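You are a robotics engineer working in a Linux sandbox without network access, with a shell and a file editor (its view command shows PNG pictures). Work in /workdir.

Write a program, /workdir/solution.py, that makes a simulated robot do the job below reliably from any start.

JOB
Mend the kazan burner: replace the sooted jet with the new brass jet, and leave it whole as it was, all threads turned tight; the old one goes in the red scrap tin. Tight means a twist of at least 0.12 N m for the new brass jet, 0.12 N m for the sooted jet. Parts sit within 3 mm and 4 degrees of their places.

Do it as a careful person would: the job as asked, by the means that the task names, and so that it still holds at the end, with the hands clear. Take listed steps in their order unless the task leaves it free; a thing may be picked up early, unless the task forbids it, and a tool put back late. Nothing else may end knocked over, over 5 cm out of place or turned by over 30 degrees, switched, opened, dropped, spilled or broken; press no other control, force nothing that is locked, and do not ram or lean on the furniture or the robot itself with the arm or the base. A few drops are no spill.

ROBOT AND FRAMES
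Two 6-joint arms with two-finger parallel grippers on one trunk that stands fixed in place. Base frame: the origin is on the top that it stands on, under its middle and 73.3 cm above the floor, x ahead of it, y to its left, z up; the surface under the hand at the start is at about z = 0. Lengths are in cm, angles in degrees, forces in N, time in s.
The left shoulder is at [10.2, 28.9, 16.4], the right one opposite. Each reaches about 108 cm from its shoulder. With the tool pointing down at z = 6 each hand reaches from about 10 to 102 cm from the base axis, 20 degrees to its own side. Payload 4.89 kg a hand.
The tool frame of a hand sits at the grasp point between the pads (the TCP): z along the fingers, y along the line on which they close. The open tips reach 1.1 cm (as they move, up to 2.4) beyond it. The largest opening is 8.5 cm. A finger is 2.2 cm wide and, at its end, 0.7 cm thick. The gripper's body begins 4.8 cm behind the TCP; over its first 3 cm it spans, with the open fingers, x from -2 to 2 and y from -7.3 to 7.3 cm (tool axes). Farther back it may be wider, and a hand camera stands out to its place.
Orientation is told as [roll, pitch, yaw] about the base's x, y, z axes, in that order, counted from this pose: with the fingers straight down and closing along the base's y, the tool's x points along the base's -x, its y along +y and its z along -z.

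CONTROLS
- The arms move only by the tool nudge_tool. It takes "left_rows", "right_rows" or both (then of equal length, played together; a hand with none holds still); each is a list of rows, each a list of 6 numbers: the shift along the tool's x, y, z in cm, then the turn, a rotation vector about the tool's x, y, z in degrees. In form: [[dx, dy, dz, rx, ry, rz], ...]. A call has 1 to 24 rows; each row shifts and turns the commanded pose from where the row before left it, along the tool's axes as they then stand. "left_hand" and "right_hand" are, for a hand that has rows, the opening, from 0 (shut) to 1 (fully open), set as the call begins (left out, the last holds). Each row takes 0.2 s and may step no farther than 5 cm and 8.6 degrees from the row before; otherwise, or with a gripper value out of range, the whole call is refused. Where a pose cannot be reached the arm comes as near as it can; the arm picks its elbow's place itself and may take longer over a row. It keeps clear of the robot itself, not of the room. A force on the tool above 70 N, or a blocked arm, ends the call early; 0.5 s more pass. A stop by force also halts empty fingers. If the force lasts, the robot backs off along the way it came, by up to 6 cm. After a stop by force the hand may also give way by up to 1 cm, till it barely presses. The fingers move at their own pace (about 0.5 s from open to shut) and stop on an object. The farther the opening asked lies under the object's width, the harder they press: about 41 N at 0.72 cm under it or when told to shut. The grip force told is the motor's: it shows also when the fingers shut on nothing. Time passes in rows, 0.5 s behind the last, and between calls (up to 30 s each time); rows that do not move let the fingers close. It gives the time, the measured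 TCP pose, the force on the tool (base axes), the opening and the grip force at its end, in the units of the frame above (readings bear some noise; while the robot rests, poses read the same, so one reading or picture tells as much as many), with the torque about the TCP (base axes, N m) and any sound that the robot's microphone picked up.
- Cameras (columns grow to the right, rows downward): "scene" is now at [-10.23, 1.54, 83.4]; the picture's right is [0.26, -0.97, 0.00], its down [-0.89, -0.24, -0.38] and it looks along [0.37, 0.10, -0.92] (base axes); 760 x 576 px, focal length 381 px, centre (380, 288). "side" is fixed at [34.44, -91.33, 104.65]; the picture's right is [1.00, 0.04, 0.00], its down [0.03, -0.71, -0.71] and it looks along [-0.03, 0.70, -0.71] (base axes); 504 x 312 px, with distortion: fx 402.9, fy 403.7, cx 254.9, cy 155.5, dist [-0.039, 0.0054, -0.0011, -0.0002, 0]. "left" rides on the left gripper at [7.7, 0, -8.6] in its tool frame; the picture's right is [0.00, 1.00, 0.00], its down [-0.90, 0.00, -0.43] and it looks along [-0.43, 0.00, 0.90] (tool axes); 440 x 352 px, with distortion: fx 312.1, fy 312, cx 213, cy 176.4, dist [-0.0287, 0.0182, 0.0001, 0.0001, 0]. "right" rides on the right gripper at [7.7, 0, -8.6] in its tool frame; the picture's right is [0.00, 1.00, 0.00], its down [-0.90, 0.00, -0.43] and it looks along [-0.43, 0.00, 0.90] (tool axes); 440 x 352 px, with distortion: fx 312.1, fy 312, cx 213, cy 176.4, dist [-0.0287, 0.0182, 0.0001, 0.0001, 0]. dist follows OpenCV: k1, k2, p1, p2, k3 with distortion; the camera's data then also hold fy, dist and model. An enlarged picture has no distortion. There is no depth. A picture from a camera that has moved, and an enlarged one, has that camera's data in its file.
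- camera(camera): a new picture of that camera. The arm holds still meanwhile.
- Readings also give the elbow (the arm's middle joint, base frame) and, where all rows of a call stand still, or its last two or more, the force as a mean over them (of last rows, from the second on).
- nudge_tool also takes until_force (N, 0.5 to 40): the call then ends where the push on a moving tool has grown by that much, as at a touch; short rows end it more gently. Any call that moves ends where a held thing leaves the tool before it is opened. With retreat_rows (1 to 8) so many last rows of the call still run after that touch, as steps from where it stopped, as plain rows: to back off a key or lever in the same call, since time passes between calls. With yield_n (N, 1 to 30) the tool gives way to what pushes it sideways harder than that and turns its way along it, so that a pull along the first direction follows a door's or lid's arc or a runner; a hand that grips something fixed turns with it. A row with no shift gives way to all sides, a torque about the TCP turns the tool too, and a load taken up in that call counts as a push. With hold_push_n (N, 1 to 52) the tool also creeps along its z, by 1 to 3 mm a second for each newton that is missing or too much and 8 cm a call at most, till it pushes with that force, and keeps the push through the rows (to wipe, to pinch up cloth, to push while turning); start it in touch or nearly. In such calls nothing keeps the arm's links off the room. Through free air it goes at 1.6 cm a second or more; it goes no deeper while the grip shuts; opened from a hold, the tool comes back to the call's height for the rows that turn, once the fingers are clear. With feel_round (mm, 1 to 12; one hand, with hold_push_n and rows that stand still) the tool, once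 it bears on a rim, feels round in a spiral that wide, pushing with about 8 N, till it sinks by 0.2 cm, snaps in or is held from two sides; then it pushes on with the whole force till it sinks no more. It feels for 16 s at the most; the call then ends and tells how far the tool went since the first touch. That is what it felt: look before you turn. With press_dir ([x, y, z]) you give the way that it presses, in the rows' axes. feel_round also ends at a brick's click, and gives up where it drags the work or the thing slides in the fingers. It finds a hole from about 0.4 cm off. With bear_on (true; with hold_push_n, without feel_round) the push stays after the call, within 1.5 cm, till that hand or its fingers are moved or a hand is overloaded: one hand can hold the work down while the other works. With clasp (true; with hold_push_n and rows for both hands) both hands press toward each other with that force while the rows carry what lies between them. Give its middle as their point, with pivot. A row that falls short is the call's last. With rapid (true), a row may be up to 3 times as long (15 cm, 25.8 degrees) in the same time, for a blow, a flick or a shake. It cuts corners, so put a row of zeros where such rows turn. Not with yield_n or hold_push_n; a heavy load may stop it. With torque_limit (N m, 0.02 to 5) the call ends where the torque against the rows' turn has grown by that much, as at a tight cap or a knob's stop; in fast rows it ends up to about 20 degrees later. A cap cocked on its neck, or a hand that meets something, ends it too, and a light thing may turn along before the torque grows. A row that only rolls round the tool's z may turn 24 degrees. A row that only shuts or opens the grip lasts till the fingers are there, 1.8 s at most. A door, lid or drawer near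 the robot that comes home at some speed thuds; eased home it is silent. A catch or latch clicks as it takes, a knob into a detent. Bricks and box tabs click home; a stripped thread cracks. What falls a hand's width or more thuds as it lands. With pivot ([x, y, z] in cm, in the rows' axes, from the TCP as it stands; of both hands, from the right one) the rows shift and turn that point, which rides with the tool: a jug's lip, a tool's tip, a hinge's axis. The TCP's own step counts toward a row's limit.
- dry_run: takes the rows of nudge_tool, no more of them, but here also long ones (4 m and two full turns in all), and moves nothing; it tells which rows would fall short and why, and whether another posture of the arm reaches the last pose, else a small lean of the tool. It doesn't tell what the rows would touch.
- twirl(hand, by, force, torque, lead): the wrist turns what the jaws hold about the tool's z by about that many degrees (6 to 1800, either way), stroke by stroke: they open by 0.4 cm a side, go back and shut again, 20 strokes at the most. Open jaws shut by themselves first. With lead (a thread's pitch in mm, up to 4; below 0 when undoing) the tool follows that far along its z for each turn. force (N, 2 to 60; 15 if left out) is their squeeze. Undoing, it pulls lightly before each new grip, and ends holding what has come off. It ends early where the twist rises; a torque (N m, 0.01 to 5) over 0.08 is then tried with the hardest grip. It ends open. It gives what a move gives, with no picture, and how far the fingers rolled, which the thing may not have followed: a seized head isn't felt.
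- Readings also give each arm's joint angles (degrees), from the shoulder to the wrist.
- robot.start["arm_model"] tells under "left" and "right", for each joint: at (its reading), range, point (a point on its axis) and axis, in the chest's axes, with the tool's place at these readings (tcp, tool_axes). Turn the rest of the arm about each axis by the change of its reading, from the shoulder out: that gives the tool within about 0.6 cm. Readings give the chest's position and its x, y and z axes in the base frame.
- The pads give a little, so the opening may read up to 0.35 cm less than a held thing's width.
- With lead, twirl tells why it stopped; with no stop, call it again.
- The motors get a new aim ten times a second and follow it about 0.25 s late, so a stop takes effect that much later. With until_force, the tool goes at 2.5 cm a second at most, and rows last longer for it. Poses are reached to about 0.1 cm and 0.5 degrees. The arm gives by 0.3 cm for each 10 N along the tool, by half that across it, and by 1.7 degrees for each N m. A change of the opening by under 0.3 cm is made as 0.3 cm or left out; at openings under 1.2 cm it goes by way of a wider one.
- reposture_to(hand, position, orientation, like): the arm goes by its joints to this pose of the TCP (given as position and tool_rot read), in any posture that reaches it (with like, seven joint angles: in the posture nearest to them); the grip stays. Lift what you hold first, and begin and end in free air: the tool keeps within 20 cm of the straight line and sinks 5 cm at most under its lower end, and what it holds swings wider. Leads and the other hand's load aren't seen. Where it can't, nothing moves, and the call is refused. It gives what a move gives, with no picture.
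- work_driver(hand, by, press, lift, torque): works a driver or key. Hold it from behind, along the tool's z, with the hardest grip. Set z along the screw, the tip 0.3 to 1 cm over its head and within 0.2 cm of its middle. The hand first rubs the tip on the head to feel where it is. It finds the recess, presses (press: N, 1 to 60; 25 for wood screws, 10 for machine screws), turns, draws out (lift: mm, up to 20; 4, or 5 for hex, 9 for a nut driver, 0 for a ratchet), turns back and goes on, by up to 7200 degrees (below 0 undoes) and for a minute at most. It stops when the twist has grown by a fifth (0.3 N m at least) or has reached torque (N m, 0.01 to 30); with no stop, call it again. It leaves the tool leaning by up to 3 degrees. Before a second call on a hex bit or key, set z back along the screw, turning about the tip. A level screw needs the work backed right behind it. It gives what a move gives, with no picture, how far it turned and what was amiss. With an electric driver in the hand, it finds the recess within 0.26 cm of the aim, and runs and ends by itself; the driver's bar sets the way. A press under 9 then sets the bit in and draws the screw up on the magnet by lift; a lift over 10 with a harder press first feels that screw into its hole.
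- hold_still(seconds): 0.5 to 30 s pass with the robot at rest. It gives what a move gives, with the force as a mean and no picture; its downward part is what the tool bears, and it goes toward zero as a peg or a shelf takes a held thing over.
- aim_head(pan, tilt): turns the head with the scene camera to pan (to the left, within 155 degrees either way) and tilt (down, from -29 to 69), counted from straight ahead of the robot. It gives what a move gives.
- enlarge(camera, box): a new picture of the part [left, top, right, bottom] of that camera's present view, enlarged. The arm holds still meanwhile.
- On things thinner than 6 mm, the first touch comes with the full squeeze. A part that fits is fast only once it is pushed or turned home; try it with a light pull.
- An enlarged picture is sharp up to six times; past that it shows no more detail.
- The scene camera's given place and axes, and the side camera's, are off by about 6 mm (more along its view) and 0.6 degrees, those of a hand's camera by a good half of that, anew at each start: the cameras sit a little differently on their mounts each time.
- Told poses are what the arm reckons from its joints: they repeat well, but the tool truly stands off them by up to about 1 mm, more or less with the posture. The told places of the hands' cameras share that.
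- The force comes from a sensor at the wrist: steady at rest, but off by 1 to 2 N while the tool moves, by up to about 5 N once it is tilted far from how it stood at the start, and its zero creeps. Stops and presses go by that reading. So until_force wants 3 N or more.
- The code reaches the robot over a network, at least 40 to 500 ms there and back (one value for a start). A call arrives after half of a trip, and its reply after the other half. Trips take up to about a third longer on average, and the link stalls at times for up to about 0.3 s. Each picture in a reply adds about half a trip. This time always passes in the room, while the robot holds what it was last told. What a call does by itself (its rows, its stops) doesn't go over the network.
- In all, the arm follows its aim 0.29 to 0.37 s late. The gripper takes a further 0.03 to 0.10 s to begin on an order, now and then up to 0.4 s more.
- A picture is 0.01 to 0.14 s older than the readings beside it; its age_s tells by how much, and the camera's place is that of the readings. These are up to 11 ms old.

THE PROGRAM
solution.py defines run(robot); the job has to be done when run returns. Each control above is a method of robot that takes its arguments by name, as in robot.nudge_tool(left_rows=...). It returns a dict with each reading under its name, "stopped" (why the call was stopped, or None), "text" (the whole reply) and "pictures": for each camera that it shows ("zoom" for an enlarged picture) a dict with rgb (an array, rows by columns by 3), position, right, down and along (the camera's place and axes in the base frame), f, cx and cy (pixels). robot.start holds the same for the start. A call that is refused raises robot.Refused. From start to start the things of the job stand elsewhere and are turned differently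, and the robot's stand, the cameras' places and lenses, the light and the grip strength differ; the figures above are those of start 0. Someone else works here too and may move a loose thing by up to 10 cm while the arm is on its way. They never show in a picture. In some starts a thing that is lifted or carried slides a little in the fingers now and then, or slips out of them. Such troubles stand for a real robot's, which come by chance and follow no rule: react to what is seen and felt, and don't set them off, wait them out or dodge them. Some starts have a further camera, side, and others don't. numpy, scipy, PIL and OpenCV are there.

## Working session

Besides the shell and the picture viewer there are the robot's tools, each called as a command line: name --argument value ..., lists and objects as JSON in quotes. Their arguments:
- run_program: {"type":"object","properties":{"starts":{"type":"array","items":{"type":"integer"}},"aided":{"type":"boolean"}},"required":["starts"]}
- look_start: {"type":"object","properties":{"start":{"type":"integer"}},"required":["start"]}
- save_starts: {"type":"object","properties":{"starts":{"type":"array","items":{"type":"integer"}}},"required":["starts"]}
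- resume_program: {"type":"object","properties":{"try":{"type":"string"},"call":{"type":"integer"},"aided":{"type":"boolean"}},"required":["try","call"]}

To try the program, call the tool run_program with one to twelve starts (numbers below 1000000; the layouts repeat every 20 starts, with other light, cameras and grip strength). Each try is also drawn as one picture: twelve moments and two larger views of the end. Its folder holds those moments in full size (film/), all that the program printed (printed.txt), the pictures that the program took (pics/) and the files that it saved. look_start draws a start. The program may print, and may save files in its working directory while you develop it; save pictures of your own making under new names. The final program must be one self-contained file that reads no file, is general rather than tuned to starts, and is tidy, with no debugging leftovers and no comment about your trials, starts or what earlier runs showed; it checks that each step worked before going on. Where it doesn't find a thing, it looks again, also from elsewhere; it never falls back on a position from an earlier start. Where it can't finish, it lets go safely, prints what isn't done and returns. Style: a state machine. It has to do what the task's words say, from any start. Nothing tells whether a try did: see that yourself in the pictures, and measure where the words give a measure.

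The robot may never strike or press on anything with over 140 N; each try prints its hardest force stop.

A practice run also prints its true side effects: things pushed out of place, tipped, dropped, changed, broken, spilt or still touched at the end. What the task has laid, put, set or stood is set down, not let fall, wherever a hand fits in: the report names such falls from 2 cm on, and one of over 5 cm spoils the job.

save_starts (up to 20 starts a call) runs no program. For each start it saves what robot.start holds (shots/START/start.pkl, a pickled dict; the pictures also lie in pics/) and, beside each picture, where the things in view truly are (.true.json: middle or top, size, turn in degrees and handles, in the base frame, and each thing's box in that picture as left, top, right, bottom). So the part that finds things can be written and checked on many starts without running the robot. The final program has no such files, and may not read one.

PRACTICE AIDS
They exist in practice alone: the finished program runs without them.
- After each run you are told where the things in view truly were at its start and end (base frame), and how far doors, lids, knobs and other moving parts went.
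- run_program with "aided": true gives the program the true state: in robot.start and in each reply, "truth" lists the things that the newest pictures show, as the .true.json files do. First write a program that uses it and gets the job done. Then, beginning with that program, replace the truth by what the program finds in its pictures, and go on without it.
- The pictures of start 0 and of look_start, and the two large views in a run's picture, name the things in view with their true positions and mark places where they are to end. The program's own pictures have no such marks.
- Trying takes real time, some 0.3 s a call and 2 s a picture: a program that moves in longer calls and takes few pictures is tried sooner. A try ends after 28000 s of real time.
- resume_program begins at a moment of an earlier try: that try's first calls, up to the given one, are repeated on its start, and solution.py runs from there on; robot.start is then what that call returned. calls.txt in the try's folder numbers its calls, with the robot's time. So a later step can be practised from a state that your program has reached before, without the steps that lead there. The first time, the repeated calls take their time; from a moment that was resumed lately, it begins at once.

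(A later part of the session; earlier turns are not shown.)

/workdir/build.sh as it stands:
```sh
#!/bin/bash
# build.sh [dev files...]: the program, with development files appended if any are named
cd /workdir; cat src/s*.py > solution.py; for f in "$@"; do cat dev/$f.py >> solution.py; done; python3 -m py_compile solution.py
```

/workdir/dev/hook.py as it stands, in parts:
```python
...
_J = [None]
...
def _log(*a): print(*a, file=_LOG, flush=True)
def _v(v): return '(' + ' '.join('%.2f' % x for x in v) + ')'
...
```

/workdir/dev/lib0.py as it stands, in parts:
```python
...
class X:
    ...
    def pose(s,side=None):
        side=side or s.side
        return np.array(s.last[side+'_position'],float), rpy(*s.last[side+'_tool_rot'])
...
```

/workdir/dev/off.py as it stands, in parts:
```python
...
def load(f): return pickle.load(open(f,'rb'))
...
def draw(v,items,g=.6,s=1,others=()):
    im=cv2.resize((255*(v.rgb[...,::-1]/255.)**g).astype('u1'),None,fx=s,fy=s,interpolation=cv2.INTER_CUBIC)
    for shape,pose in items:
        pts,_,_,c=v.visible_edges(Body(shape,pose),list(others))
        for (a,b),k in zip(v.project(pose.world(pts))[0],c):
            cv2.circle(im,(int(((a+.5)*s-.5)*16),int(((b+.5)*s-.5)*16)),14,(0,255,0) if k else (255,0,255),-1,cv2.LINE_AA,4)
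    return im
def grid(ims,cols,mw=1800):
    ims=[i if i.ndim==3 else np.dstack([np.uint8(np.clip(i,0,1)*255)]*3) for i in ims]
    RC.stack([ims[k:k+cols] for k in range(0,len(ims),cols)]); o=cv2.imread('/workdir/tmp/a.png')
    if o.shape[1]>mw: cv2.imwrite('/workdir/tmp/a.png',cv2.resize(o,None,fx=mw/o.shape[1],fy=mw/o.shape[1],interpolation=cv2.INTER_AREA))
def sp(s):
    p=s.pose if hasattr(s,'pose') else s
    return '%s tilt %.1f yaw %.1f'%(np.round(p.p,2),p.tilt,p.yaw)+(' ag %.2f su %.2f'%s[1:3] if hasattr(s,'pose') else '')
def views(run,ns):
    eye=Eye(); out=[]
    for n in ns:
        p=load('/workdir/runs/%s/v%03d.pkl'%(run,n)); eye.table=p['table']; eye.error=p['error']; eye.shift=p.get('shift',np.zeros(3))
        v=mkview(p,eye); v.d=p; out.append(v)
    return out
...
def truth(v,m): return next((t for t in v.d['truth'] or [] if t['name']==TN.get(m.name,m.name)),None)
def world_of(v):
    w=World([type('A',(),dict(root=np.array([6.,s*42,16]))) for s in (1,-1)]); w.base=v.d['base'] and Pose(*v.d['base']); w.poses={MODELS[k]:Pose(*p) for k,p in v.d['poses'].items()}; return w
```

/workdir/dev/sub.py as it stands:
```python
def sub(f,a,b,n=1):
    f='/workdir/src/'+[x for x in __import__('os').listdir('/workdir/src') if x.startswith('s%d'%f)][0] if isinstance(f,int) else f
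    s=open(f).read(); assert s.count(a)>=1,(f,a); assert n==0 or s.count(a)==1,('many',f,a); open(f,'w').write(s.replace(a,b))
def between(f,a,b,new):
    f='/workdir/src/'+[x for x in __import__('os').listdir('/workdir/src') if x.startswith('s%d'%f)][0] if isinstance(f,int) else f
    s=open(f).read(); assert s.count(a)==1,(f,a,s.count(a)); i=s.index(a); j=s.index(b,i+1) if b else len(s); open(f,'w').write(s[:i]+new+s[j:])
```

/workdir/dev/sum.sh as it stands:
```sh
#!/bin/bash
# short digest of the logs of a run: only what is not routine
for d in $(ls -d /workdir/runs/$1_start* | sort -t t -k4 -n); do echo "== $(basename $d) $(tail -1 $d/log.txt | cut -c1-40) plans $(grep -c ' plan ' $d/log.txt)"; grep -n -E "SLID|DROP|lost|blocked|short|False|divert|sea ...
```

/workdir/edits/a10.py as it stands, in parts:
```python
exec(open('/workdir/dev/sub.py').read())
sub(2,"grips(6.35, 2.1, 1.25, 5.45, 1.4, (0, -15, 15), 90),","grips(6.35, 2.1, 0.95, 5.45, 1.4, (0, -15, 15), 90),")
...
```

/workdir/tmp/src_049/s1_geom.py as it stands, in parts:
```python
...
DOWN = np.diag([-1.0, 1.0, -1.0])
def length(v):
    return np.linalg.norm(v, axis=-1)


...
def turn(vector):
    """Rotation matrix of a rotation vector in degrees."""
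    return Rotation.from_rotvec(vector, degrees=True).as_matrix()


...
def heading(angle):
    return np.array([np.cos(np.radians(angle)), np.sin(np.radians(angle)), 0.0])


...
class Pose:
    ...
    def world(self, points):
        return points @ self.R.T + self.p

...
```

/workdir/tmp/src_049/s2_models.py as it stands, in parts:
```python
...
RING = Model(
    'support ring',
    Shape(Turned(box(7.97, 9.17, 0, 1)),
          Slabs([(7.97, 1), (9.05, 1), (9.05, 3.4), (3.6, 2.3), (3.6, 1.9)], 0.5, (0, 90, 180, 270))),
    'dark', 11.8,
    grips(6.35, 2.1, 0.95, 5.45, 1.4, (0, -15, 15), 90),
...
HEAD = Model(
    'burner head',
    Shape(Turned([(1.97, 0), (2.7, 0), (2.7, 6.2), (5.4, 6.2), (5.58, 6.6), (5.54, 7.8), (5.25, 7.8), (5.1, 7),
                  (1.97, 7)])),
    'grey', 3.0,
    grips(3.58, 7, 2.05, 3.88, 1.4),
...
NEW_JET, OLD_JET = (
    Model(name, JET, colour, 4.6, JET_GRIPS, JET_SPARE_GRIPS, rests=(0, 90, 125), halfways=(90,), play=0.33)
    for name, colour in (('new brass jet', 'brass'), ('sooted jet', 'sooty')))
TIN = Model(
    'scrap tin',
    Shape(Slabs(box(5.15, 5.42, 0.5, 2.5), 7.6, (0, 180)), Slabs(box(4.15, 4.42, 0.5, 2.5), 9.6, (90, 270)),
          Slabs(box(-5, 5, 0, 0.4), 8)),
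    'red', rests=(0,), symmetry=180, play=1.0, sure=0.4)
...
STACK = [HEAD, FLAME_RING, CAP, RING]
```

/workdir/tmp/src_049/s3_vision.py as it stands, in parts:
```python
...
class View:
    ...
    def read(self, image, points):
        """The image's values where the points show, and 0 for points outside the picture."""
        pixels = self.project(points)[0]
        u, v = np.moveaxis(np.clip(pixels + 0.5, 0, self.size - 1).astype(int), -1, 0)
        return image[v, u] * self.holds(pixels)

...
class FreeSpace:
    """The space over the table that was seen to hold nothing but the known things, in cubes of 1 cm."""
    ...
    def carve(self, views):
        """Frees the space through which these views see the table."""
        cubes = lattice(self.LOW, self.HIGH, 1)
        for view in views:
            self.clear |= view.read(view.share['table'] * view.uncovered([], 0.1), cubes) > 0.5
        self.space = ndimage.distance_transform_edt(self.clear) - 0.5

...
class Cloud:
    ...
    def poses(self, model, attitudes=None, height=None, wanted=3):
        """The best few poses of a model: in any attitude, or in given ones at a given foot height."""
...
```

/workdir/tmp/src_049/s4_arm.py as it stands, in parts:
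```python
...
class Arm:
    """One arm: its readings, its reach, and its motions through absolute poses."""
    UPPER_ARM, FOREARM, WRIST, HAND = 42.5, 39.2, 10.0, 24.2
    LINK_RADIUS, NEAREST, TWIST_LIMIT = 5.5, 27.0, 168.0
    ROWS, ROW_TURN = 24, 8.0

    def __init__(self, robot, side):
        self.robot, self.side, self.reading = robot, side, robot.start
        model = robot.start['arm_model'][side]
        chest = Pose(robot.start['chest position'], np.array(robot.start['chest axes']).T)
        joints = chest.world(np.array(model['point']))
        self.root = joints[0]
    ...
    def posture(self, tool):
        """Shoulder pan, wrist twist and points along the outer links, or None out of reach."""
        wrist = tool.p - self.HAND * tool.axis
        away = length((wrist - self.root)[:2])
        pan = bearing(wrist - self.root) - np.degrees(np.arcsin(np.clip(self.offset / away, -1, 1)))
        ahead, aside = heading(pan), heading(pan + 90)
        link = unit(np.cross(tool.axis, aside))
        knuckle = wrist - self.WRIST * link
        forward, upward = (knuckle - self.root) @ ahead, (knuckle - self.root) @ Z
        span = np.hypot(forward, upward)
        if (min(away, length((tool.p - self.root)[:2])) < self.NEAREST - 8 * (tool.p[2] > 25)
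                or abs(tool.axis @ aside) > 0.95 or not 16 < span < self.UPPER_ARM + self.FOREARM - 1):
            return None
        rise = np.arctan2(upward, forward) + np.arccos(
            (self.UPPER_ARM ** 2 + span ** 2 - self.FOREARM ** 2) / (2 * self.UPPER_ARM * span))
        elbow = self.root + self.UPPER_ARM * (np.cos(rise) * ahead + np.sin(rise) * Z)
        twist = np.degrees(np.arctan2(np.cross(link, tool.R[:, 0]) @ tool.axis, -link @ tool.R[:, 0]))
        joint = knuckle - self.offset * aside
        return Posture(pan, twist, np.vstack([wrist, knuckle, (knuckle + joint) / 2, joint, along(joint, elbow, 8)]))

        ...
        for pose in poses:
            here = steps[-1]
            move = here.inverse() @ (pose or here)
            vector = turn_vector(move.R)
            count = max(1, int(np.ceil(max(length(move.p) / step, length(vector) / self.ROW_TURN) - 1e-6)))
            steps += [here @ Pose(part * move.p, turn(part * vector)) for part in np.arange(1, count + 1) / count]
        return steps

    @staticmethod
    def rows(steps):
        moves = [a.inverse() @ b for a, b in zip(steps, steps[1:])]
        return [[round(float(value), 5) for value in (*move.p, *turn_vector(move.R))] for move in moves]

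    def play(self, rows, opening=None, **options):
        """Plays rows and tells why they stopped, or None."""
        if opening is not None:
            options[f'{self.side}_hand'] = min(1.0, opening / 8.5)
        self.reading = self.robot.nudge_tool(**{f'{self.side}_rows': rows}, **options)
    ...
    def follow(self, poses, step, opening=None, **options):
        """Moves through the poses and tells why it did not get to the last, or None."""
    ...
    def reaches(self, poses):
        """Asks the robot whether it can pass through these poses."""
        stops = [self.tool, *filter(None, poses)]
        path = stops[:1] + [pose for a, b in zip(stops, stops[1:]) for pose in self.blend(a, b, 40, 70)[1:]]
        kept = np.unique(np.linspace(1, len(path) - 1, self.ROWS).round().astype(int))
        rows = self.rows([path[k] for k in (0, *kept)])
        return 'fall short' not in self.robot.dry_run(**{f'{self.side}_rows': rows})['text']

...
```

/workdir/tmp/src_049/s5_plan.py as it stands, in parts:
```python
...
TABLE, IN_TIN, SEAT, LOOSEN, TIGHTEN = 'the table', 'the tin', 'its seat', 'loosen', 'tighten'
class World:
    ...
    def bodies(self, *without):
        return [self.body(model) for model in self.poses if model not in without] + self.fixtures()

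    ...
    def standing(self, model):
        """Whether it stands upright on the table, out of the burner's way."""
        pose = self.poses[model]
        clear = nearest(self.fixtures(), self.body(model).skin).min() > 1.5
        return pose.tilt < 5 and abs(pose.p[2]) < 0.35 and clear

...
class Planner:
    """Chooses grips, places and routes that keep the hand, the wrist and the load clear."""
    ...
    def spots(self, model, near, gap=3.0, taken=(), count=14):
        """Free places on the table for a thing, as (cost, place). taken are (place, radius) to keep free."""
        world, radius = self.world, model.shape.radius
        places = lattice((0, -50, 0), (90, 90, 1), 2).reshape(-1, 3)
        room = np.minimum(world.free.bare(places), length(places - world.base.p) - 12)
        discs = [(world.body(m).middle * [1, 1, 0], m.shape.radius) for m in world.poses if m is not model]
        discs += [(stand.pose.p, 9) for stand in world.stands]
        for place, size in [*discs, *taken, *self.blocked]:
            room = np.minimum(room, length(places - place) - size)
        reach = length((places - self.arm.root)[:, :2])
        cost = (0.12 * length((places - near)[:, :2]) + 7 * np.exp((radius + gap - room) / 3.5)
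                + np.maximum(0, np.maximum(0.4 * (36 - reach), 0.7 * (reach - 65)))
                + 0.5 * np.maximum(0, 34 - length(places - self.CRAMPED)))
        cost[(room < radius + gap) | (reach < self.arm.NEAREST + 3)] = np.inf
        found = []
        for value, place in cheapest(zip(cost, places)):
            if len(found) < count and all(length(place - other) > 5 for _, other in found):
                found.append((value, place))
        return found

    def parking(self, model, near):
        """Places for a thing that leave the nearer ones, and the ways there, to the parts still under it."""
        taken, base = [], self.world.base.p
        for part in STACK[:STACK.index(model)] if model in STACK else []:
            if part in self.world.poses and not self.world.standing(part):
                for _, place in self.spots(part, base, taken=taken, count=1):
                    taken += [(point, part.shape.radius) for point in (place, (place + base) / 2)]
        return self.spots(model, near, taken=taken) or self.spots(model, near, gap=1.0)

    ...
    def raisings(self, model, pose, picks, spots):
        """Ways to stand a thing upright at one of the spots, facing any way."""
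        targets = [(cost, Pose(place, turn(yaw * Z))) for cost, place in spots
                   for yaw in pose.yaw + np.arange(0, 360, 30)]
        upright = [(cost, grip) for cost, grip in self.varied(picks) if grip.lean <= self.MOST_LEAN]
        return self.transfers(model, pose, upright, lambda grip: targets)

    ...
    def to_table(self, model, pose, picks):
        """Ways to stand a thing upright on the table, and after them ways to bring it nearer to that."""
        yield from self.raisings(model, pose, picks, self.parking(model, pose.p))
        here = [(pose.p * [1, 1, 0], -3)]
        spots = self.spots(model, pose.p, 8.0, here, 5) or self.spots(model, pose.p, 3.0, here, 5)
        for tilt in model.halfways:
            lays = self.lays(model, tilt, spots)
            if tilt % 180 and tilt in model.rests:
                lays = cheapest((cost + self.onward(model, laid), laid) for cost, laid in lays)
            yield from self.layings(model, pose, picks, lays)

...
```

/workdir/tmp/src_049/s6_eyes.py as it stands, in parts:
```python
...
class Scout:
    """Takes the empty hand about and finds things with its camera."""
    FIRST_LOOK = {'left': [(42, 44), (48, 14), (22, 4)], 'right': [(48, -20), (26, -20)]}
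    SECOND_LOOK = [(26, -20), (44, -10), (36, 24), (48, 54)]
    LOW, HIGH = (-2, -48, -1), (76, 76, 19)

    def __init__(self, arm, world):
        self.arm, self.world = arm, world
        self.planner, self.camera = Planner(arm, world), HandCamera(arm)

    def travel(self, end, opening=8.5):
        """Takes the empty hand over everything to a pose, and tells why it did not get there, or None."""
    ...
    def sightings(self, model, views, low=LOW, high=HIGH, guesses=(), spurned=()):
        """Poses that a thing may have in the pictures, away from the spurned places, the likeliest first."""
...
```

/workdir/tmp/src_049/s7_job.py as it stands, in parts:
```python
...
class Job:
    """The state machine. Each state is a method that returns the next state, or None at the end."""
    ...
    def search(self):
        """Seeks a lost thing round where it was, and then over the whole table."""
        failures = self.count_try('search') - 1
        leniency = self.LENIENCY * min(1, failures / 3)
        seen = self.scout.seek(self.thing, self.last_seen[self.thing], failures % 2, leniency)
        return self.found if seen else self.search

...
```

```bash
cd /workdir && grep -v unreach runs/049_start27/log.txt | sed 's/  */ /g' | cut -c1-160 | sed -n '20,58p' | grep -v " locate "; python3 - <<'E'
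exec(open('dev/off.py').read())
vs=views('049_start27',[2,4,24,26,35,37])
for v in vs: print(truth(v,TIN) and truth(v,TIN)['centre'], truth(v,RING) and (truth(v,RING)['centre'],truth(v,RING)['tilt']))
v2=views('049_start32',[46,47,53])
grid([draw(v,[]) for v in vs+v2],3,1200)
E
```

```text
 seen v17-18 support ring True (32.05 10.09 11.72) t0.4 y-90 ag 0.76 su 0.66 err (0.03 0.09 -0.00) true t0 rival t179 su 0.56
 231 plan support ring the table cpu0.6 lean 0 pick (25.68 10.11 14.96) l0.0 s-90 place (26.00 -30.00 0.00) t0.0 y-90 
 246 grasp support ring the table cpu0.1 w 5.40 z 14.99
 DROP support ring (18.82 0.12 18.43) l0.3 s-90
 255 carry support ring the table cpu3.1 w 6.84 z 18.39
 257 dropped support ring the table cpu0.0 
 seen v22-23 support ring True (21.12 -0.90 0.40) t2.9 y165 ag 0.68 su 0.59 err (-0.03 0.04 -0.00) true t3 rival t102 su 0.27
 282 search support ring the table cpu4.6 
 seen v24-25 flame cap True (32.23 10.09 11.08) t0.1 y-90 ag 0.85 su 0.81 err (0.04 -0.00 -0.05) true t0 
 seen v26-29 scrap tin True (31.76 -13.34 -0.11) t2.0 y97 ag 0.61 su 0.61 err (0.16 0.18 -0.05) true t0 
 318 plan support ring the table cpu0.6 lean 0 pick (19.38 -7.15 3.27) l2.9 s-15 place (12.00 -20.00 0.00) t0.0 y135 
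 330 grasp support ring the table cpu0.1 w 5.40 z 3.29
 stop lost (19.33 -7.19 11.35) l2.8 s-15 w 3.6 F [ 0.3 -0.4 -0.5] Tz 0.01 
 334 carry support ring the table cpu2.2 w 3.60 z 11.35
 336 dropped support ring the table cpu0.0 
 seen v33-34 support ring True (21.28 -1.04 0.39) t2.9 y166 ag 0.62 su 0.52 err (0.01 0.10 -0.01) true t3 rival t61 su 0.26
 362 search support ring the table cpu4.7 
 seen v35-36 flame cap True (32.25 10.19 11.10) t0.7 y-90 ag 0.87 su 0.85 err (0.06 0.09 -0.05) true t0 rival t87 su 0.20
 seen v37-40 scrap tin True (33.89 -16.60 0.02) t2.1 y-81 ag 0.65 su 0.60 err (0.11 0.08 -0.05) true t0 
 394 plan support ring the table cpu0.7 lean 0 pick (19.64 -7.31 3.27) l2.9 s-14 place (14.00 -20.00 0.00) t0.0 y136 
 406 grasp support ring the table cpu0.1 w 5.40 z 3.30
 stop lost (19.71 -7.38 12.07) l3.0 s-14 w 0.0 F [ 0.2 -0.1 -0.4] Tz 0.02 
 410 carry support ring the table cpu2.2 w 0.00 z 12.07
 412 dropped support ring the table cpu0.0 
 seen v44-45 support ring True (21.31 -1.23 0.32) t3.0 y166 ag 0.63 su 0.52 err (0.04 0.11 -0.08) true t3 rival t122 su 0.44
 437 search support ring the table cpu4.8 
 seen v46-47 flame cap True (32.24 10.14 11.09) t0.9 y-90 ag 0.86 su 0.84 err (0.04 0.04 -0.05) true t0 
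 seen v48-49 scrap tin True (33.96 -16.58 -0.09) t1.8 y99 ag 0.61 su 0.61 err (0.18 0.12 -0.05) true t0 
 460 plan support ring the table cpu0.6 lean 0 pick (19.67 -7.50 3.20) l3.0 s-14 place (14.00 -20.00 0.00) t0.0 y136 
None ([32.0, 10.0, 13.5], 0)
None ([32.0, 10.0, 13.5], 0)
[31.6, -13.5, 1.3] ([21.1, -1.0, 2.1], 3)
[31.6, -13.5, 1.3] ([21.1, -1.0, 2.1], 3)
[33.8, -16.7, 1.3] ([21.2, -1.2, 2.1], 3)
[33.8, -16.7, 1.3] ([21.2, -1.2, 2.1], 3)
```

View /workdir/tmp/a.png

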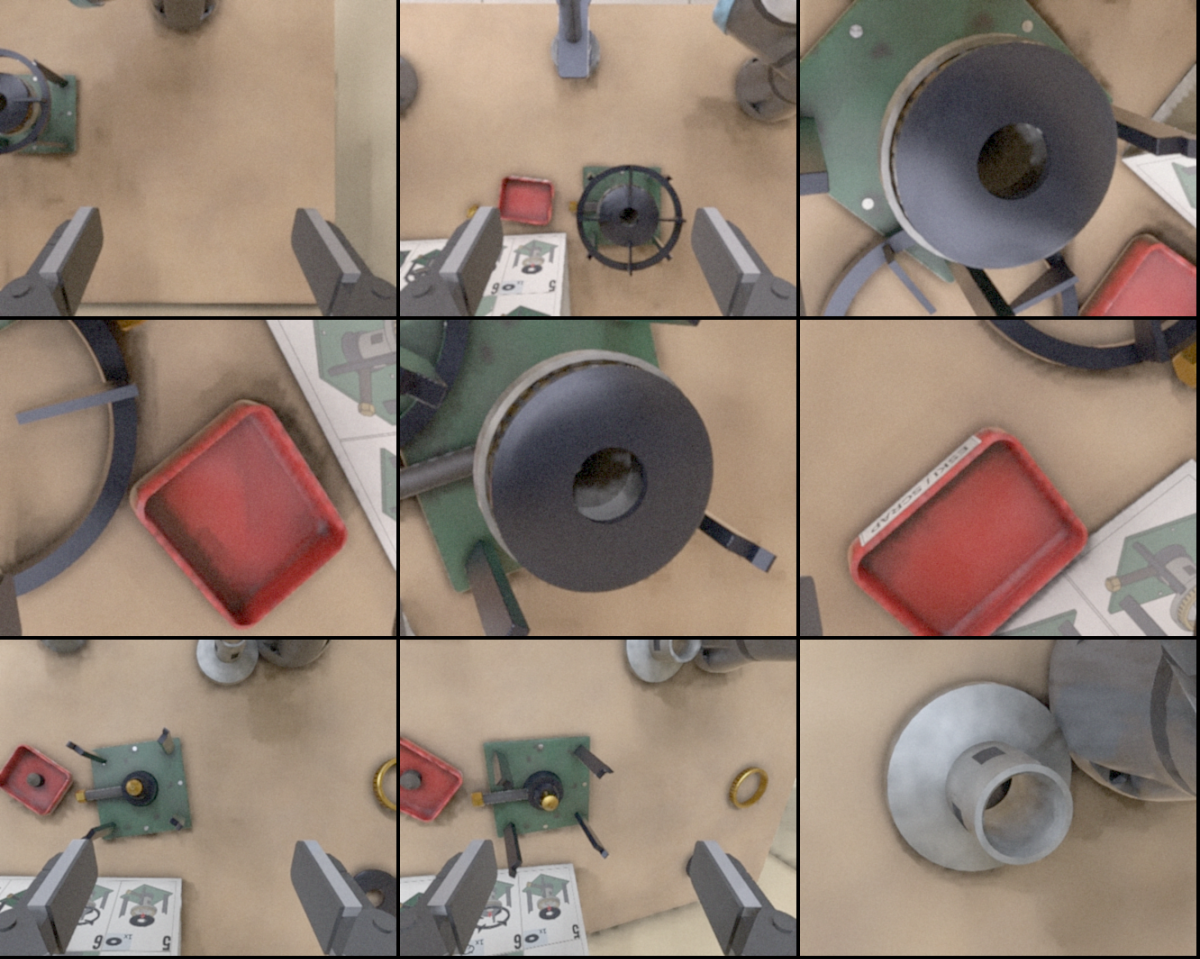

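```bash
cd /workdir && for r in 045 047 049; do echo "== $r"; cat runs/${r}_start*/log.txt | awk '/stop lost/{l=1} / carry /{n=$3" "$4; c[n]++; if(l) k[n]++; l=0} END{for(n in c) printf "%s %d/%d; ", n, k[n], c[n]; print ""}'; done; grep -h "plan  *support ring *the table" runs/049_start*/log.txt | sed 's/.*pick (\([^ ]*\) \([^ ]*\) \([^)]*\)).*place (\([^ ]*\) \([^ ]*\).*/\3 \4 \5/' | awk '$1>12{printf "(%d,%d) ",$2,$3}'; echo
cat > dev/x_near.py <<'E'

def run(robot):
    job = _J[0] = Job(robot); arm = job.arm
    Arm.NEAREST = 0
    arm.follow([Pose((45, 30, 30), DOWN)], 4)
    for ang in (-75, -40, 0, 50):
        for lean in (0, 20, 35, 50):
            line = ''
            for d in (11, 14, 17, 20, 23, 26):
                for spin in (0, 90, 180, 270):
                    tool = Pose(arm.root * [1, 1, 0] + d * heading(ang) + 4 * Z, turn(ang * Z) @ turn(lean * Y) @ turn(spin * Z) @ DOWN)
                    try:
                        p = arm.posture(tool)
                        ok = '-' if p is None or abs(p.twist) > 168 else 'Y' if arm.reaches([tool + 12 * Z, tool + -3.5 * tool.axis + 2 * Z, tool]) else '.'
                    except Exception as e: ok = 'e'
                    line += ok
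                line += ' '
            _log('MAP', ang, lean, line, _v(tool.axis))
E
./build.sh hook x_near
```

```text
== 045
sooted jet 0/17; support ring 1/34; burner head 0/21; flame cap 5/35; new brass 1/47; flame ring 3/23; 
== 047
sooted jet 1/19; support ring 1/22; burner head 1/30; flame cap 1/29; new brass 2/39; flame ring 2/25; 
== 049
sooted jet 0/15; support ring 2/32; burner head 1/33; flame cap 2/30; new brass 5/40; flame ring 3/25; 
(28,-34) (30,-28) (10,-20) (38,56) (26,-30) (32,-30) (30,-30) (60,50) (60,50) (40,-28) (40,-28) (28,-28) (28,-32) 
```

run_program --starts '[0]' --aided true

```text
start 0: the program ran to its end; ended at 44 s after 269 calls; force stops 0; side effects: none; picture: runs/050_start0/film.png
truly, at the start (base frame, cm): burner head middle [37.0, 15.0, 6.9], turned -90.0 degrees; brass flame ring middle [37.0, 15.0, 10.9], turned -90.0 degrees; flame cap middle [37.0, 15.0, 11.8], turned -90.0 degrees; kazan support ring middle [37.0, 15.0, 13.5], turned -90.0 degrees; new brass jet middle [20.9, -0.3, 1.2], turned 26.0 degrees; gorelka scrap top [28.2, -11.5, 0.4], turned 38.0 degrees; leaflet middle [52.6, -19.4, 13.3], turned -106.0 degrees; red scrap tin middle [28.2, -11.5, 1.3], turned 38.0 degrees
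truly, at the end (base frame, cm): burner head middle [37.0, 15.0, 6.9], turned -90.0 degrees; brass flame ring middle [37.0, 15.0, 10.9], turned -90.0 degrees; flame cap middle [37.0, 15.0, 11.8], turned -90.0 degrees; kazan support ring middle [37.0, 15.0, 13.5], turned -90.0 degrees; new brass jet middle [20.9, -0.3, 1.2], turned 26.0 degrees; gorelka scrap top [28.2, -11.5, 0.4], turned 38.0 degrees; leaflet middle [52.6, -19.4, 13.3], turned -106.0 degrees; red scrap tin middle [28.2, -11.5, 1.3], turned 38.0 degrees
```

```bash
cd /workdir && grep MAP runs/050_start0/log.txt; grep -h unreach runs/050_start0/log.txt | sed 's/.*(row [0-9]*: \([^;]*\);.*/\1/' | sort | uniq -c | sort -rn | head -5; grep -h unreach runs/050_start0/log.txt | grep " l35\| l50" | sed 's/  */ /g' | cut -c1-260 | sed -n '1p;8p;16p;24p;40p'
```

```text
MAP -75 0 ---- ---- ---- ---- ---- YYYY  (0.00 0.00 -1.00)
MAP -75 20 ---- ---- YYYY YYYY YYYY YYYY  (-0.09 0.33 -0.94)
MAP -75 35 .... Y.Y. YYYY YYYY YYYY YYYY  (-0.15 0.55 -0.82)
MAP -75 50 .... YYYY YYYY YYYY YYYY YY-Y  (-0.20 0.74 -0.64)
MAP -40 0 ---- ---- ---- ---- ---- YYYY  (0.00 0.00 -1.00)
MAP -40 20 ---- ---- YYYY YYYY YYYY YYYY  (-0.26 0.22 -0.94)
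MAP -40 35 .... Y.Y. YYYY YYYY YYYY YYYY  (-0.44 0.37 -0.82)
MAP -40 50 .... Y.Y. YYYY YYYY YYYY YY-Y  (-0.59 0.49 -0.64)
MAP 0 0 ---- ---- ---- ---- ---- YYYY  (0.00 0.00 -1.00)
MAP 0 20 ---- ---- YYYY YYYY YYYY YYYY  (-0.34 0.00 -0.94)
MAP 0 35 .... Y.Y. YYYY YYYY YYYY YYYY  (-0.57 0.00 -0.82)
MAP 0 50 .... Y.Y. YYYY YYYY YYYY YY-Y  (-0.77 0.00 -0.64)
MAP 50 0 ---- ---- ---- ---- ---- YYYY  (0.00 0.00 -1.00)
MAP 50 20 ---- ---- YYYY YYYY YYYY YYYY  (-0.22 -0.26 -0.94)
MAP 50 35 .... Y.Y. YYYY YYYY YYYY YYYY  (-0.37 -0.44 -0.82)
MAP 50 50 .... Y.Y. YYYY YYYY YYYY YY-Y  (-0.49 -0.59 -0.64)
     46 the arm would meet the robot's body
 unreachable (8.85 31.37 4.00) l35.0 s-75 left hand would fall short: row 2, 3, 4 (row 2: the arm would meet the robot's body; short by 3.1 cm and 7.0 degrees; no clear posture reaches the last pose from here; it does with the tool turned by [14.0, 4.0, 0.0] d
 unreachable (8.85 31.37 4.00) l50.0 s15 left hand would fall short: row 2, 3, 4 (row 2: the arm would meet the robot's body; short by 2.6 cm and 4.0 degrees; no clear posture reaches the last pose from here; it does with the tool turned by [29.0, 8.0, 0.0] de
 unreachable (16.72 33.00 4.00) l35.0 s-130 left hand would fall short: row 4 (row 4: the arm would meet the robot's body; short by 1.8 cm and 0.0 degrees; no clear posture reaches the last pose from here; it does with the tool turned by [19.0, 23.0, 0.0] degr
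 unreachable (17.00 42.00 4.00) l35.0 s90 left hand would fall short: row 2, 3, 4 (row 2: the arm would meet the robot's body; short by 3.1 cm and 9.0 degrees; no clear posture reaches the last pose from here; it does with the tool turned by [0.0, 30.0, 0.0] d
 unreachable (15.00 52.72 4.00) l35.0 s-40 left hand would fall short: row 4 (row 4: the arm would meet the robot's body; short by 2.2 cm and 0.0 degrees; no clear posture reaches the last pose from here; it does with the tool turned by [-23.0, 19.0, 0.0] degr
```

```bash
cd /workdir && cat > dev/t9.py <<'E'
"""parking plan for the stack, from the state just before the ring is first taken"""
exec(open('dev/off.py').read())
import re
class Rob:
    start=load('shots/0/start.pkl')
    def dry_run(s,**k): return {'text':''}
ims=[]
for run in sys.argv[1:]:
    n=int(re.search(r'seen v\d+-(\d+) support ring',open('runs/%s/log.txt'%run).read()).group(1))
    v=views(run,[n])[0]; w=world_of(v)
    fs=FreeSpace.__new__(FreeSpace); vars(fs).update(load('runs/%s/free.pkl'%run)); w.free=fs
    arm=Arm(Rob(),'left'); pl=Planner(arm,w)
    if 'REDO' in globals() or True:
        j=views(run,[15])[0]; w.poses[NEW_JET]=world_of(j).poses.get(NEW_JET,w.poses[NEW_JET])
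    print(run,[(round(c,1),*map(int,p[:2])) for c,p in pl.parking(RING,w.base.p)[:6]])
    im=cv2.resize(np.uint8(np.dstack([(fs.floor>0)*200+30]*3)),None,fx=3,fy=3,interpolation=cv2.INTER_NEAREST)
    def disc(p,r,c): cv2.circle(im,(int((p[1]+70)*3),int((p[0]+10)*3)),int(r*3),c,2)
    disc(w.base.p,10,(0,120,0)); disc(w.poses[TIN].p,6,(0,0,255)); disc(arm.root,30,(150,150,150))
    for m in (NEW_JET,*STACK[::-1]):
        for k in range(3):
            if w.standing(m): break
            way=pl.way(m,TABLE)
            if not way: break
            w.poses[m]=way.target
        disc(w.poses[m].p,m.shape.radius,(255,0,0)); print('  ',m.name[-9:],np.round(w.poses[m].p[:2]),end='')
    print(); ims.append(im)
grid(ims,3)
E
python3 dev/t9.py 049_start27 049_start21 049_start23 049_start35 049_start37 049_start39
```

```text
049_start27 [(np.float64(13.9), 30, 62), (np.float64(18.6), 26, -30), (np.float64(18.7), 12, -20)]
   brass jet [54. 36.]   port ring [ 12. -20.]   flame cap [60. 50.]   lame ring [40. 34.]   rner head [58. 18.]
049_start21 [(np.float64(21.7), 10, -20), (np.float64(22.0), 28, -36), (np.float64(22.7), 36, -34)]
   brass jet [64. 18.]   port ring [ 10. -20.]   flame cap [36. 60.]   lame ring [38. 44.]   rner head [58. 36.]
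049_start23 [(np.float64(11.4), 38, 56), (np.float64(12.7), 44, 56), (np.float64(17.5), 20, -24), (np.float64(19.3), 14, -22), (np.float64(20.0), 28, -34), (np.float64(20.9), 32, -38)]
   brass jet [ 34. -18.]   port ring [38. 56.]   flame cap [62. 50.]   lame ring [68. 22.]   rner head [48. 32.]
049_start35 [(np.float64(10.6), 34, 60), (np.float64(11.3), 40, 60), (np.float64(13.4), 28, -26), (np.float64(16.7), 28, -32), (np.float64(19.8), 32, -36), (np.float64(24.9), 36, -40)]
   brass jet [ 34. -12.]   port ring [34. 60.]   flame cap [62. 26.]   lame ring [60. 46.]   rner head [42. 36.]
049_start37 [(np.float64(14.1), 24, 66), (np.float64(17.7), 40, -28), (np.float64(18.7), 36, -32), (np.float64(19.0), 30, -34), (np.float64(21.7), 42, -34), (np.float64(23.4), 8, -20)]
   brass jet [50. 44.]   port ring [ 40. -28.]   flame cap [38. 58.]   lame ring [44. -8.]   rner head [58. 30.]
049_start39 [(np.float64(14.3), 28, -28), (np.float64(16.2), 32, -32), (np.float64(18.7), 38, -30), (np.float64(19.6), 36, -36), (np.float64(21.3), 28, -36), (np.float64(22.5), 32, -40)]
   brass jet [ 38. -14.]   port ring [ 28. -28.]   flame cap [62. 24.]   lame ring [60. 48.]   rner head [42. 36.]
```

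View /workdir/tmp/a.png

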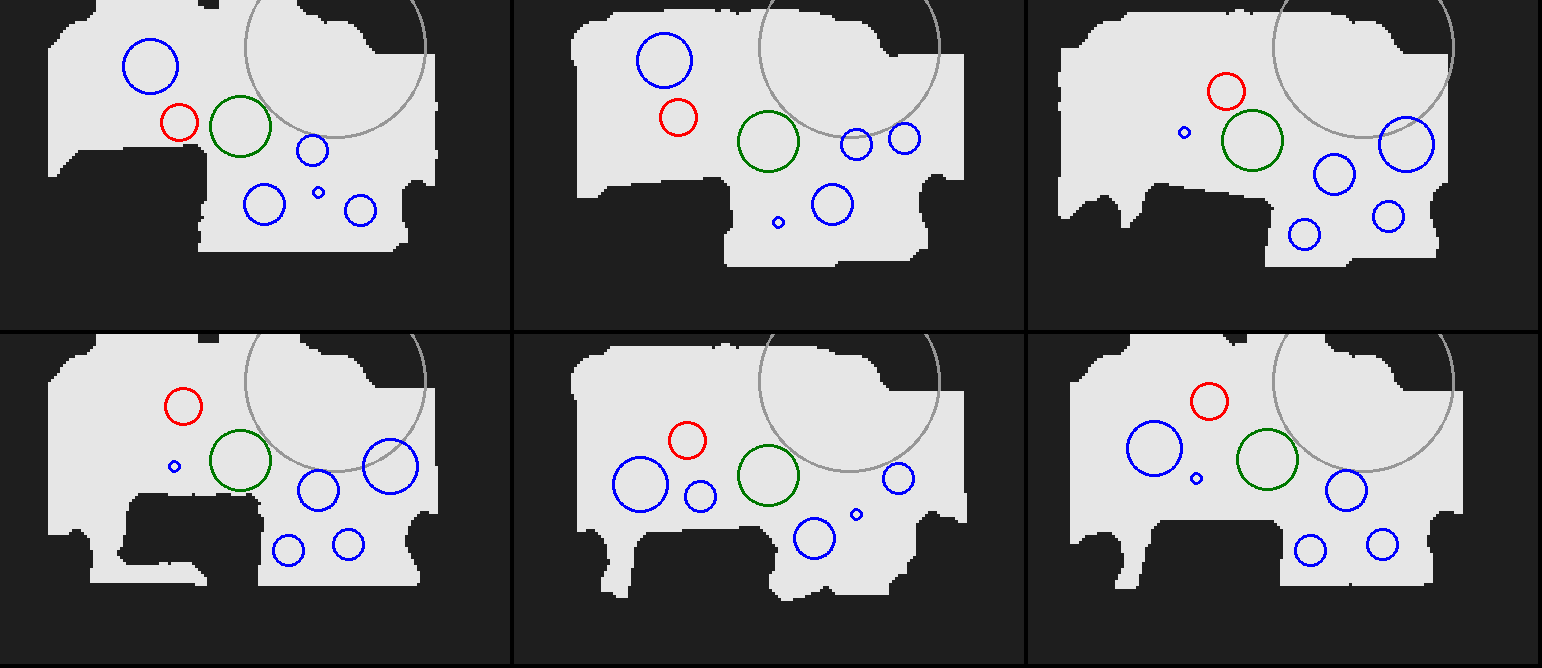

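```bash
cd /workdir && cat > edits/a11.py <<'E'
exec(open('/workdir/dev/sub.py').read())
sub(4,"""        if (min(away, length((tool.p - self.root)[:2])) < self.NEAREST - 8 * (tool.p[2] > 25)
""","""        if (away < self.NEAREST - 8 * (tool.p[2] > 25) or length((tool.p - self.root)[:2]) < 13
""")
sub(4,"5.5, 27.0, 168.0","5.5, 26.0, 168.0")
sub(5,"reach < self.arm.NEAREST + 3","reach < self.arm.NEAREST + 4")
sub(5,"""        reach = length((places - self.arm.root)[:, :2])
""","""        reach = length((places - self.arm.root)[:, :2])
        from_tin = length((np.linspace(near, places, 8) - world.poses[TIN].p)[..., :2]).min(0)
""")
sub(5,"                + 0.5 * np.maximum(0, 34 - length(places - self.CRAMPED)))","                + 0.5 * np.maximum(0, 34 - length(places - self.CRAMPED)) + 0.6 * np.maximum(0, 2.5 * radius - from_tin))")
between(5,"    def parking(self, model, near):","    @staticmethod\n    def varied",'''    def reserved(self, model):
        """The places near the burner, and the ways there, that a thing should leave to the parts still to come off."""
        taken, base = [], self.world.base.p
        for part in itertools.takewhile(lambda part: part is not model, STACK):
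            if part in self.world.poses and not self.world.standing(part):
                for _, place in self.spots(part, base, taken=taken, count=1):
                    taken += [(point, part.shape.radius) for point in (place, (place + base) / 2)]
        return taken

''')
sub(5,"        yield from self.raisings(model, pose, picks, self.parking(model, pose.p))\n","""        yield from self.raisings(model, pose, picks, self.spots(model, pose.p, 3.0, self.reserved(model)))
        yield from self.raisings(model, pose, picks, self.spots(model, pose.p, 1.5))
""")
sub(6,"'left': [(42, 44),","'left': [(44, 54),")
sub(6,"(36, 24), (48, 54)]","(36, 24), (42, 40)]")
sub('/workdir/dev/t9.py',"pl.parking(RING,w.base.p)[:6]","pl.spots(RING,w.base.p,3.0,pl.reserved(RING))[:4]")
sub('/workdir/dev/t9.py',"round(c,1)","round(float(c),1)")
sub('/workdir/dev/t9.py',"w.free=fs\n","w.free=fs\n    X0,Y0=(fs.walls+[10,70]).astype(int); fl=fs.floor>0; fl[55:X0+1,110:Y0+1]=True; fs.floor=ndimage.distance_transform_edt(fl)-ndimage.distance_transform_edt(~fl); fs.clear=fs.clear|fl[:,:,None]; fs.carve([])\n")
E
python3 edits/a11.py; python3 dev/t9.py 049_start27 049_start21 049_start23 049_start35 049_start37 049_start39
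```

```text
049_start27 [(15.7, 30, 62), (26.4, 12, -20), (30.6, 26, -30)]
   brass jet [62. 32.]   port ring [34. 60.]   flame cap [58. 54.]   lame ring [58. 16.]   rner head [44. 36.]
049_start21 [(9.1, 62, 64), (10.5, 56, 64), (11.8, 66, 56), (28.3, 10, -20)]
   brass jet [64. 18.]   port ring [62. 64.]   flame cap [34. 64.]   lame ring [38. 46.]   rner head [58. 36.]
049_start23 [(14.1, 38, 56), (14.2, 44, 56), (25.4, 30, -36), (25.5, 20, -24)]
   brass jet [ 34. -18.]   port ring [38. 56.]   flame cap [64. 50.]   lame ring [68. 22.]   rner head [48. 32.]
049_start35 [(10.6, 34, 60), (11.1, 40, 62), (18.0, 28, -26), (20.8, 30, -32)]
   brass jet [ 34. -12.]   port ring [34. 60.]   flame cap [62. 26.]   lame ring [58. 52.]   rner head [42. 36.]
049_start37 [(8.0, 62, 60), (10.0, 60, 66), (10.4, 64, 54), (11.9, 58, 56)]
   brass jet [68. 42.]   port ring [60. 62.]   flame cap [44. -8.]   lame ring [60. 30.]   rner head [42. 42.]
049_start39 [(17.6, 30, -30), (18.7, 26, -26), (18.9, 36, -32), (21.3, 32, -36)]
   brass jet [ 38. -14.]   port ring [ 30. -30.]   flame cap [60. 56.]   lame ring [60. 26.]   rner head [42. 40.]
```

View /workdir/tmp/a.png

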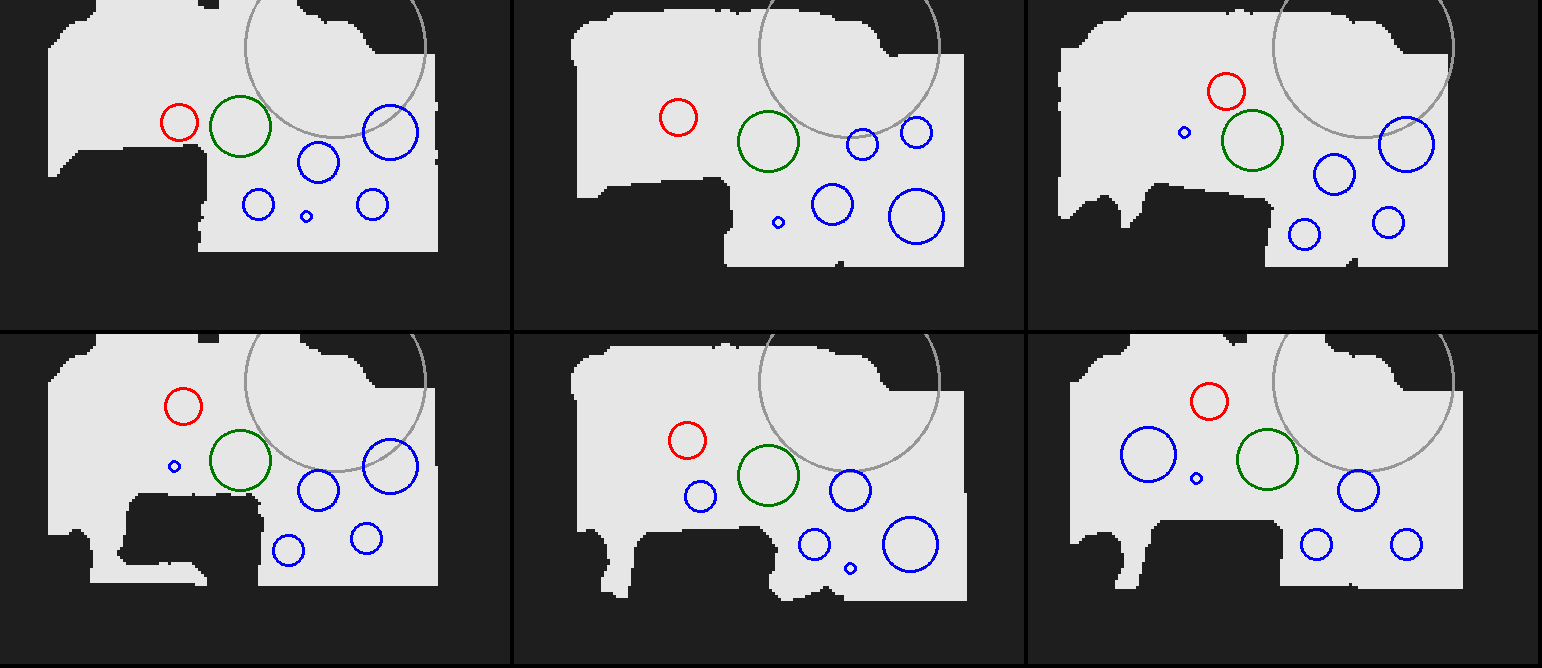

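```bash
cd /workdir && python3 - <<'E'
exec(open('/workdir/dev/sub.py').read())
sub(5,"self.spots(part, base, taken=taken, count=1)","self.spots(part, base, 1.5, taken, 1)")
E
python3 dev/t9.py 049_start27 049_start21 049_start23 049_start35 049_start37 049_start39 049_start29 049_start10 049_start45 049_start34| grep -v "^049" | sed 's/  */ /g'
```

```text
 brass jet [64. 32.] port ring [58. 56.] flame cap [36. 62.] lame ring [58. 16.] rner head [42. 36.]
 brass jet [64. 18.] port ring [62. 62.] flame cap [34. 64.] lame ring [42. 48.] rner head [60. 36.]
 brass jet [ 34. -18.] port ring [64. 50.] flame cap [40. 56.] lame ring [64. 24.] rner head [42. 34.]
 brass jet [ 34. -12.] port ring [58. 56.] flame cap [36. 62.] lame ring [60. 28.] rner head [42. 36.]
 brass jet [68. 44.] port ring [60. 62.] flame cap [44. -8.] lame ring [60. 30.] rner head [42. 42.]
 brass jet [ 38. -14.] port ring [ 30. -30.] flame cap [60. 54.] lame ring [60. 28.] rner head [42. 40.]
 brass jet [26. 7.] port ring [56. 58.] flame cap [ 38. -10.] lame ring [40. 42.] rner head [56. 24.]
 brass jet [64. 32.] port ring [58. 56.] flame cap [36. 62.] lame ring [58. 16.] rner head [42. 36.]
 brass jet [44. 50.] port ring [34. 64.] flame cap [60. 60.] lame ring [66. 18.] rner head [56. 36.]
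 brass jet [43. 36.] port ring [60. 48.] flame cap [38. 58.] lame ring [52. 26.] rner head [ 34. -16.]
```

```bash
cd /workdir && ./build.sh && awk 'length>120{print FILENAME":"FNR": "length}' src/*.py; python3 -m pyflakes solution.py 2>&1 | head; python3 - <<'E'
import re,ast
s=open('solution.py').read(); t=ast.parse(s)
names=set()
for n in ast.walk(t):
    if isinstance(n,(ast.FunctionDef,ast.ClassDef)): names.add(n.name)
    elif isinstance(n,ast.Name) and isinstance(n.ctx,ast.Store): names.add(n.id)
    elif isinstance(n,ast.Attribute) and isinstance(n.ctx,ast.Store): names.add(n.attr)
    elif isinstance(n,ast.arg): names.add(n.arg)
print([n for n in names if len(re.findall(r'\b'+n+r'\b',s))<2])
print(len(s.splitlines()))
E
grep -h "stop touched\|feel\|sank" runs/049_start*/log.txt | grep -c sank; dev/sum.sh 049 100 40 | grep -v unreach | grep -E "==|False|drag|divert|short|give_up" | cut -c1-110 | head -60
```

```text
src/s3_vision.py:298: 123
src/s5_plan.py:200: 121
src/s6_eyes.py:75: 121
python3.13: No module named pyflakes
['__add__', '__matmul__']
1756
12
== 049_start10  1115 finish      sooted jet     its sea plans 14
== 049_start16  1886 finish      sooted jet     its sea plans 22
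112: seen v54-55 burner head False (47.32 33.15 2.20) t66.5 y36 ag 0.44 su 0.38 err true t66 
114: seen v59-60 burner head False (47.26 33.23 2.29) t66.3 y36 ag 0.57 su 0.57 err true t66 rival t
115: seen v61-64 burner head False (47.28 33.22 2.23) t66.2 y-141 ag 0.56 su 0.56 err true t66 rival
== 049_start21   937 finish      sooted jet     its sea plans 12
== 049_start23  1092 finish      sooted jet     its sea plans 12
== 049_start27  1387 finish      sooted jet     its sea plans 17
== 049_start29  1482 finish      sooted jet     its sea plans 17
53: seen v39-40 new brass jet False None err true t126 
67: short (43.13 5.02 4.59) l46.0 s-0 want (43.96 6.22 4.94) l44.9 s0 [ 12.4 25.1 0. 111.8 108. 52.5
68: 558 drag new brass jet the table cpu5.6 
77: seen v58-59 new brass jet False (52.52 19.01 1.05) t83.2 y106 ag 0.43 su 0.35 err true t0 rival 
== 049_start32 give_up GiveUp('burner head: no success  plans 21
102: 868 drag burner head the table cpu0.1 
106: 884 drag burner head the table cpu0.1 
110: 899 drag burner head the table cpu0.1 
114: 915 drag burner head the table cpu0.1 
118: 930 drag burner head the table cpu0.1 
122: 945 drag burner head the table cpu0.1 
126: 960 drag burner head the table cpu0.1 
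130: 976 drag burner head the table cpu0.1 
134: 991 drag burner head the table cpu0.1 
138: 1007 drag burner head the table cpu0.1 
142: 1022 drag burner head the table cpu0.1 
145:give_up GiveUp('burner head: no success with "the table"') 
== 049_start34  1207 finish      sooted jet     its sea plans 15
== 049_start35  1114 finish      sooted jet     its sea plans 14
== 049_start37  1528 finish      sooted jet     its sea plans 19
140: seen v78-79 burner head False (59.18 41.26 1.96) t65.3 y167 ag 0.38 su 0.36 err true t66 
142: seen v83-84 burner head False (59.15 41.54 2.24) t65.2 y167 ag 0.55 su 0.62 err true t66 rival 
143: seen v85-88 burner head False (59.13 41.56 2.28) t65.3 y-72 ag 0.58 su 0.63 err true t66 rival 
== 049_start39  1094 finish      sooted jet     its sea plans 11
== 049_start45  1369 finish      sooted jet     its sea plans 16
```

```bash
cd /workdir && python3 - <<'E'
exec(open('dev/off.py').read())
ims=[]
for run,ns in (('049_start16',[59,60]),('049_start37',[83,84])):
    vs=views(run,ns); w=world_of(vs[0]); w.poses.pop(HEAD,None)
    fs=FreeSpace.__new__(FreeSpace); vars(fs).update(load('runs/%s/free.pkl'%run)); w.free=fs
    sc=Scout.__new__(Scout); sc.world=w; c=np.array(truth(vs[0],HEAD)['centre'])
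    s=sc.sightings(HEAD,vs,c-10,c+10)[0]; print(sp(s),s.pose.world(HEAD.shape.middle)-c)
    ims+=[draw(v,[(HEAD.shape,s.pose)],others=w.bodies(HEAD)) for v in vs]+[vs[0].share['grey']]
grid(ims,3,1400)
E
```

```text
[47.26 33.23  2.29] tilt 66.3 yaw -143.6 ag 0.57 su 0.57 [ 0.03617552  0.02030078 -0.04229808]
[59.15 41.53  2.24] tilt 65.1 yaw 90.8 ag 0.55 su 0.62 [ 0.0102122  -0.03970187 -0.11807895]
```

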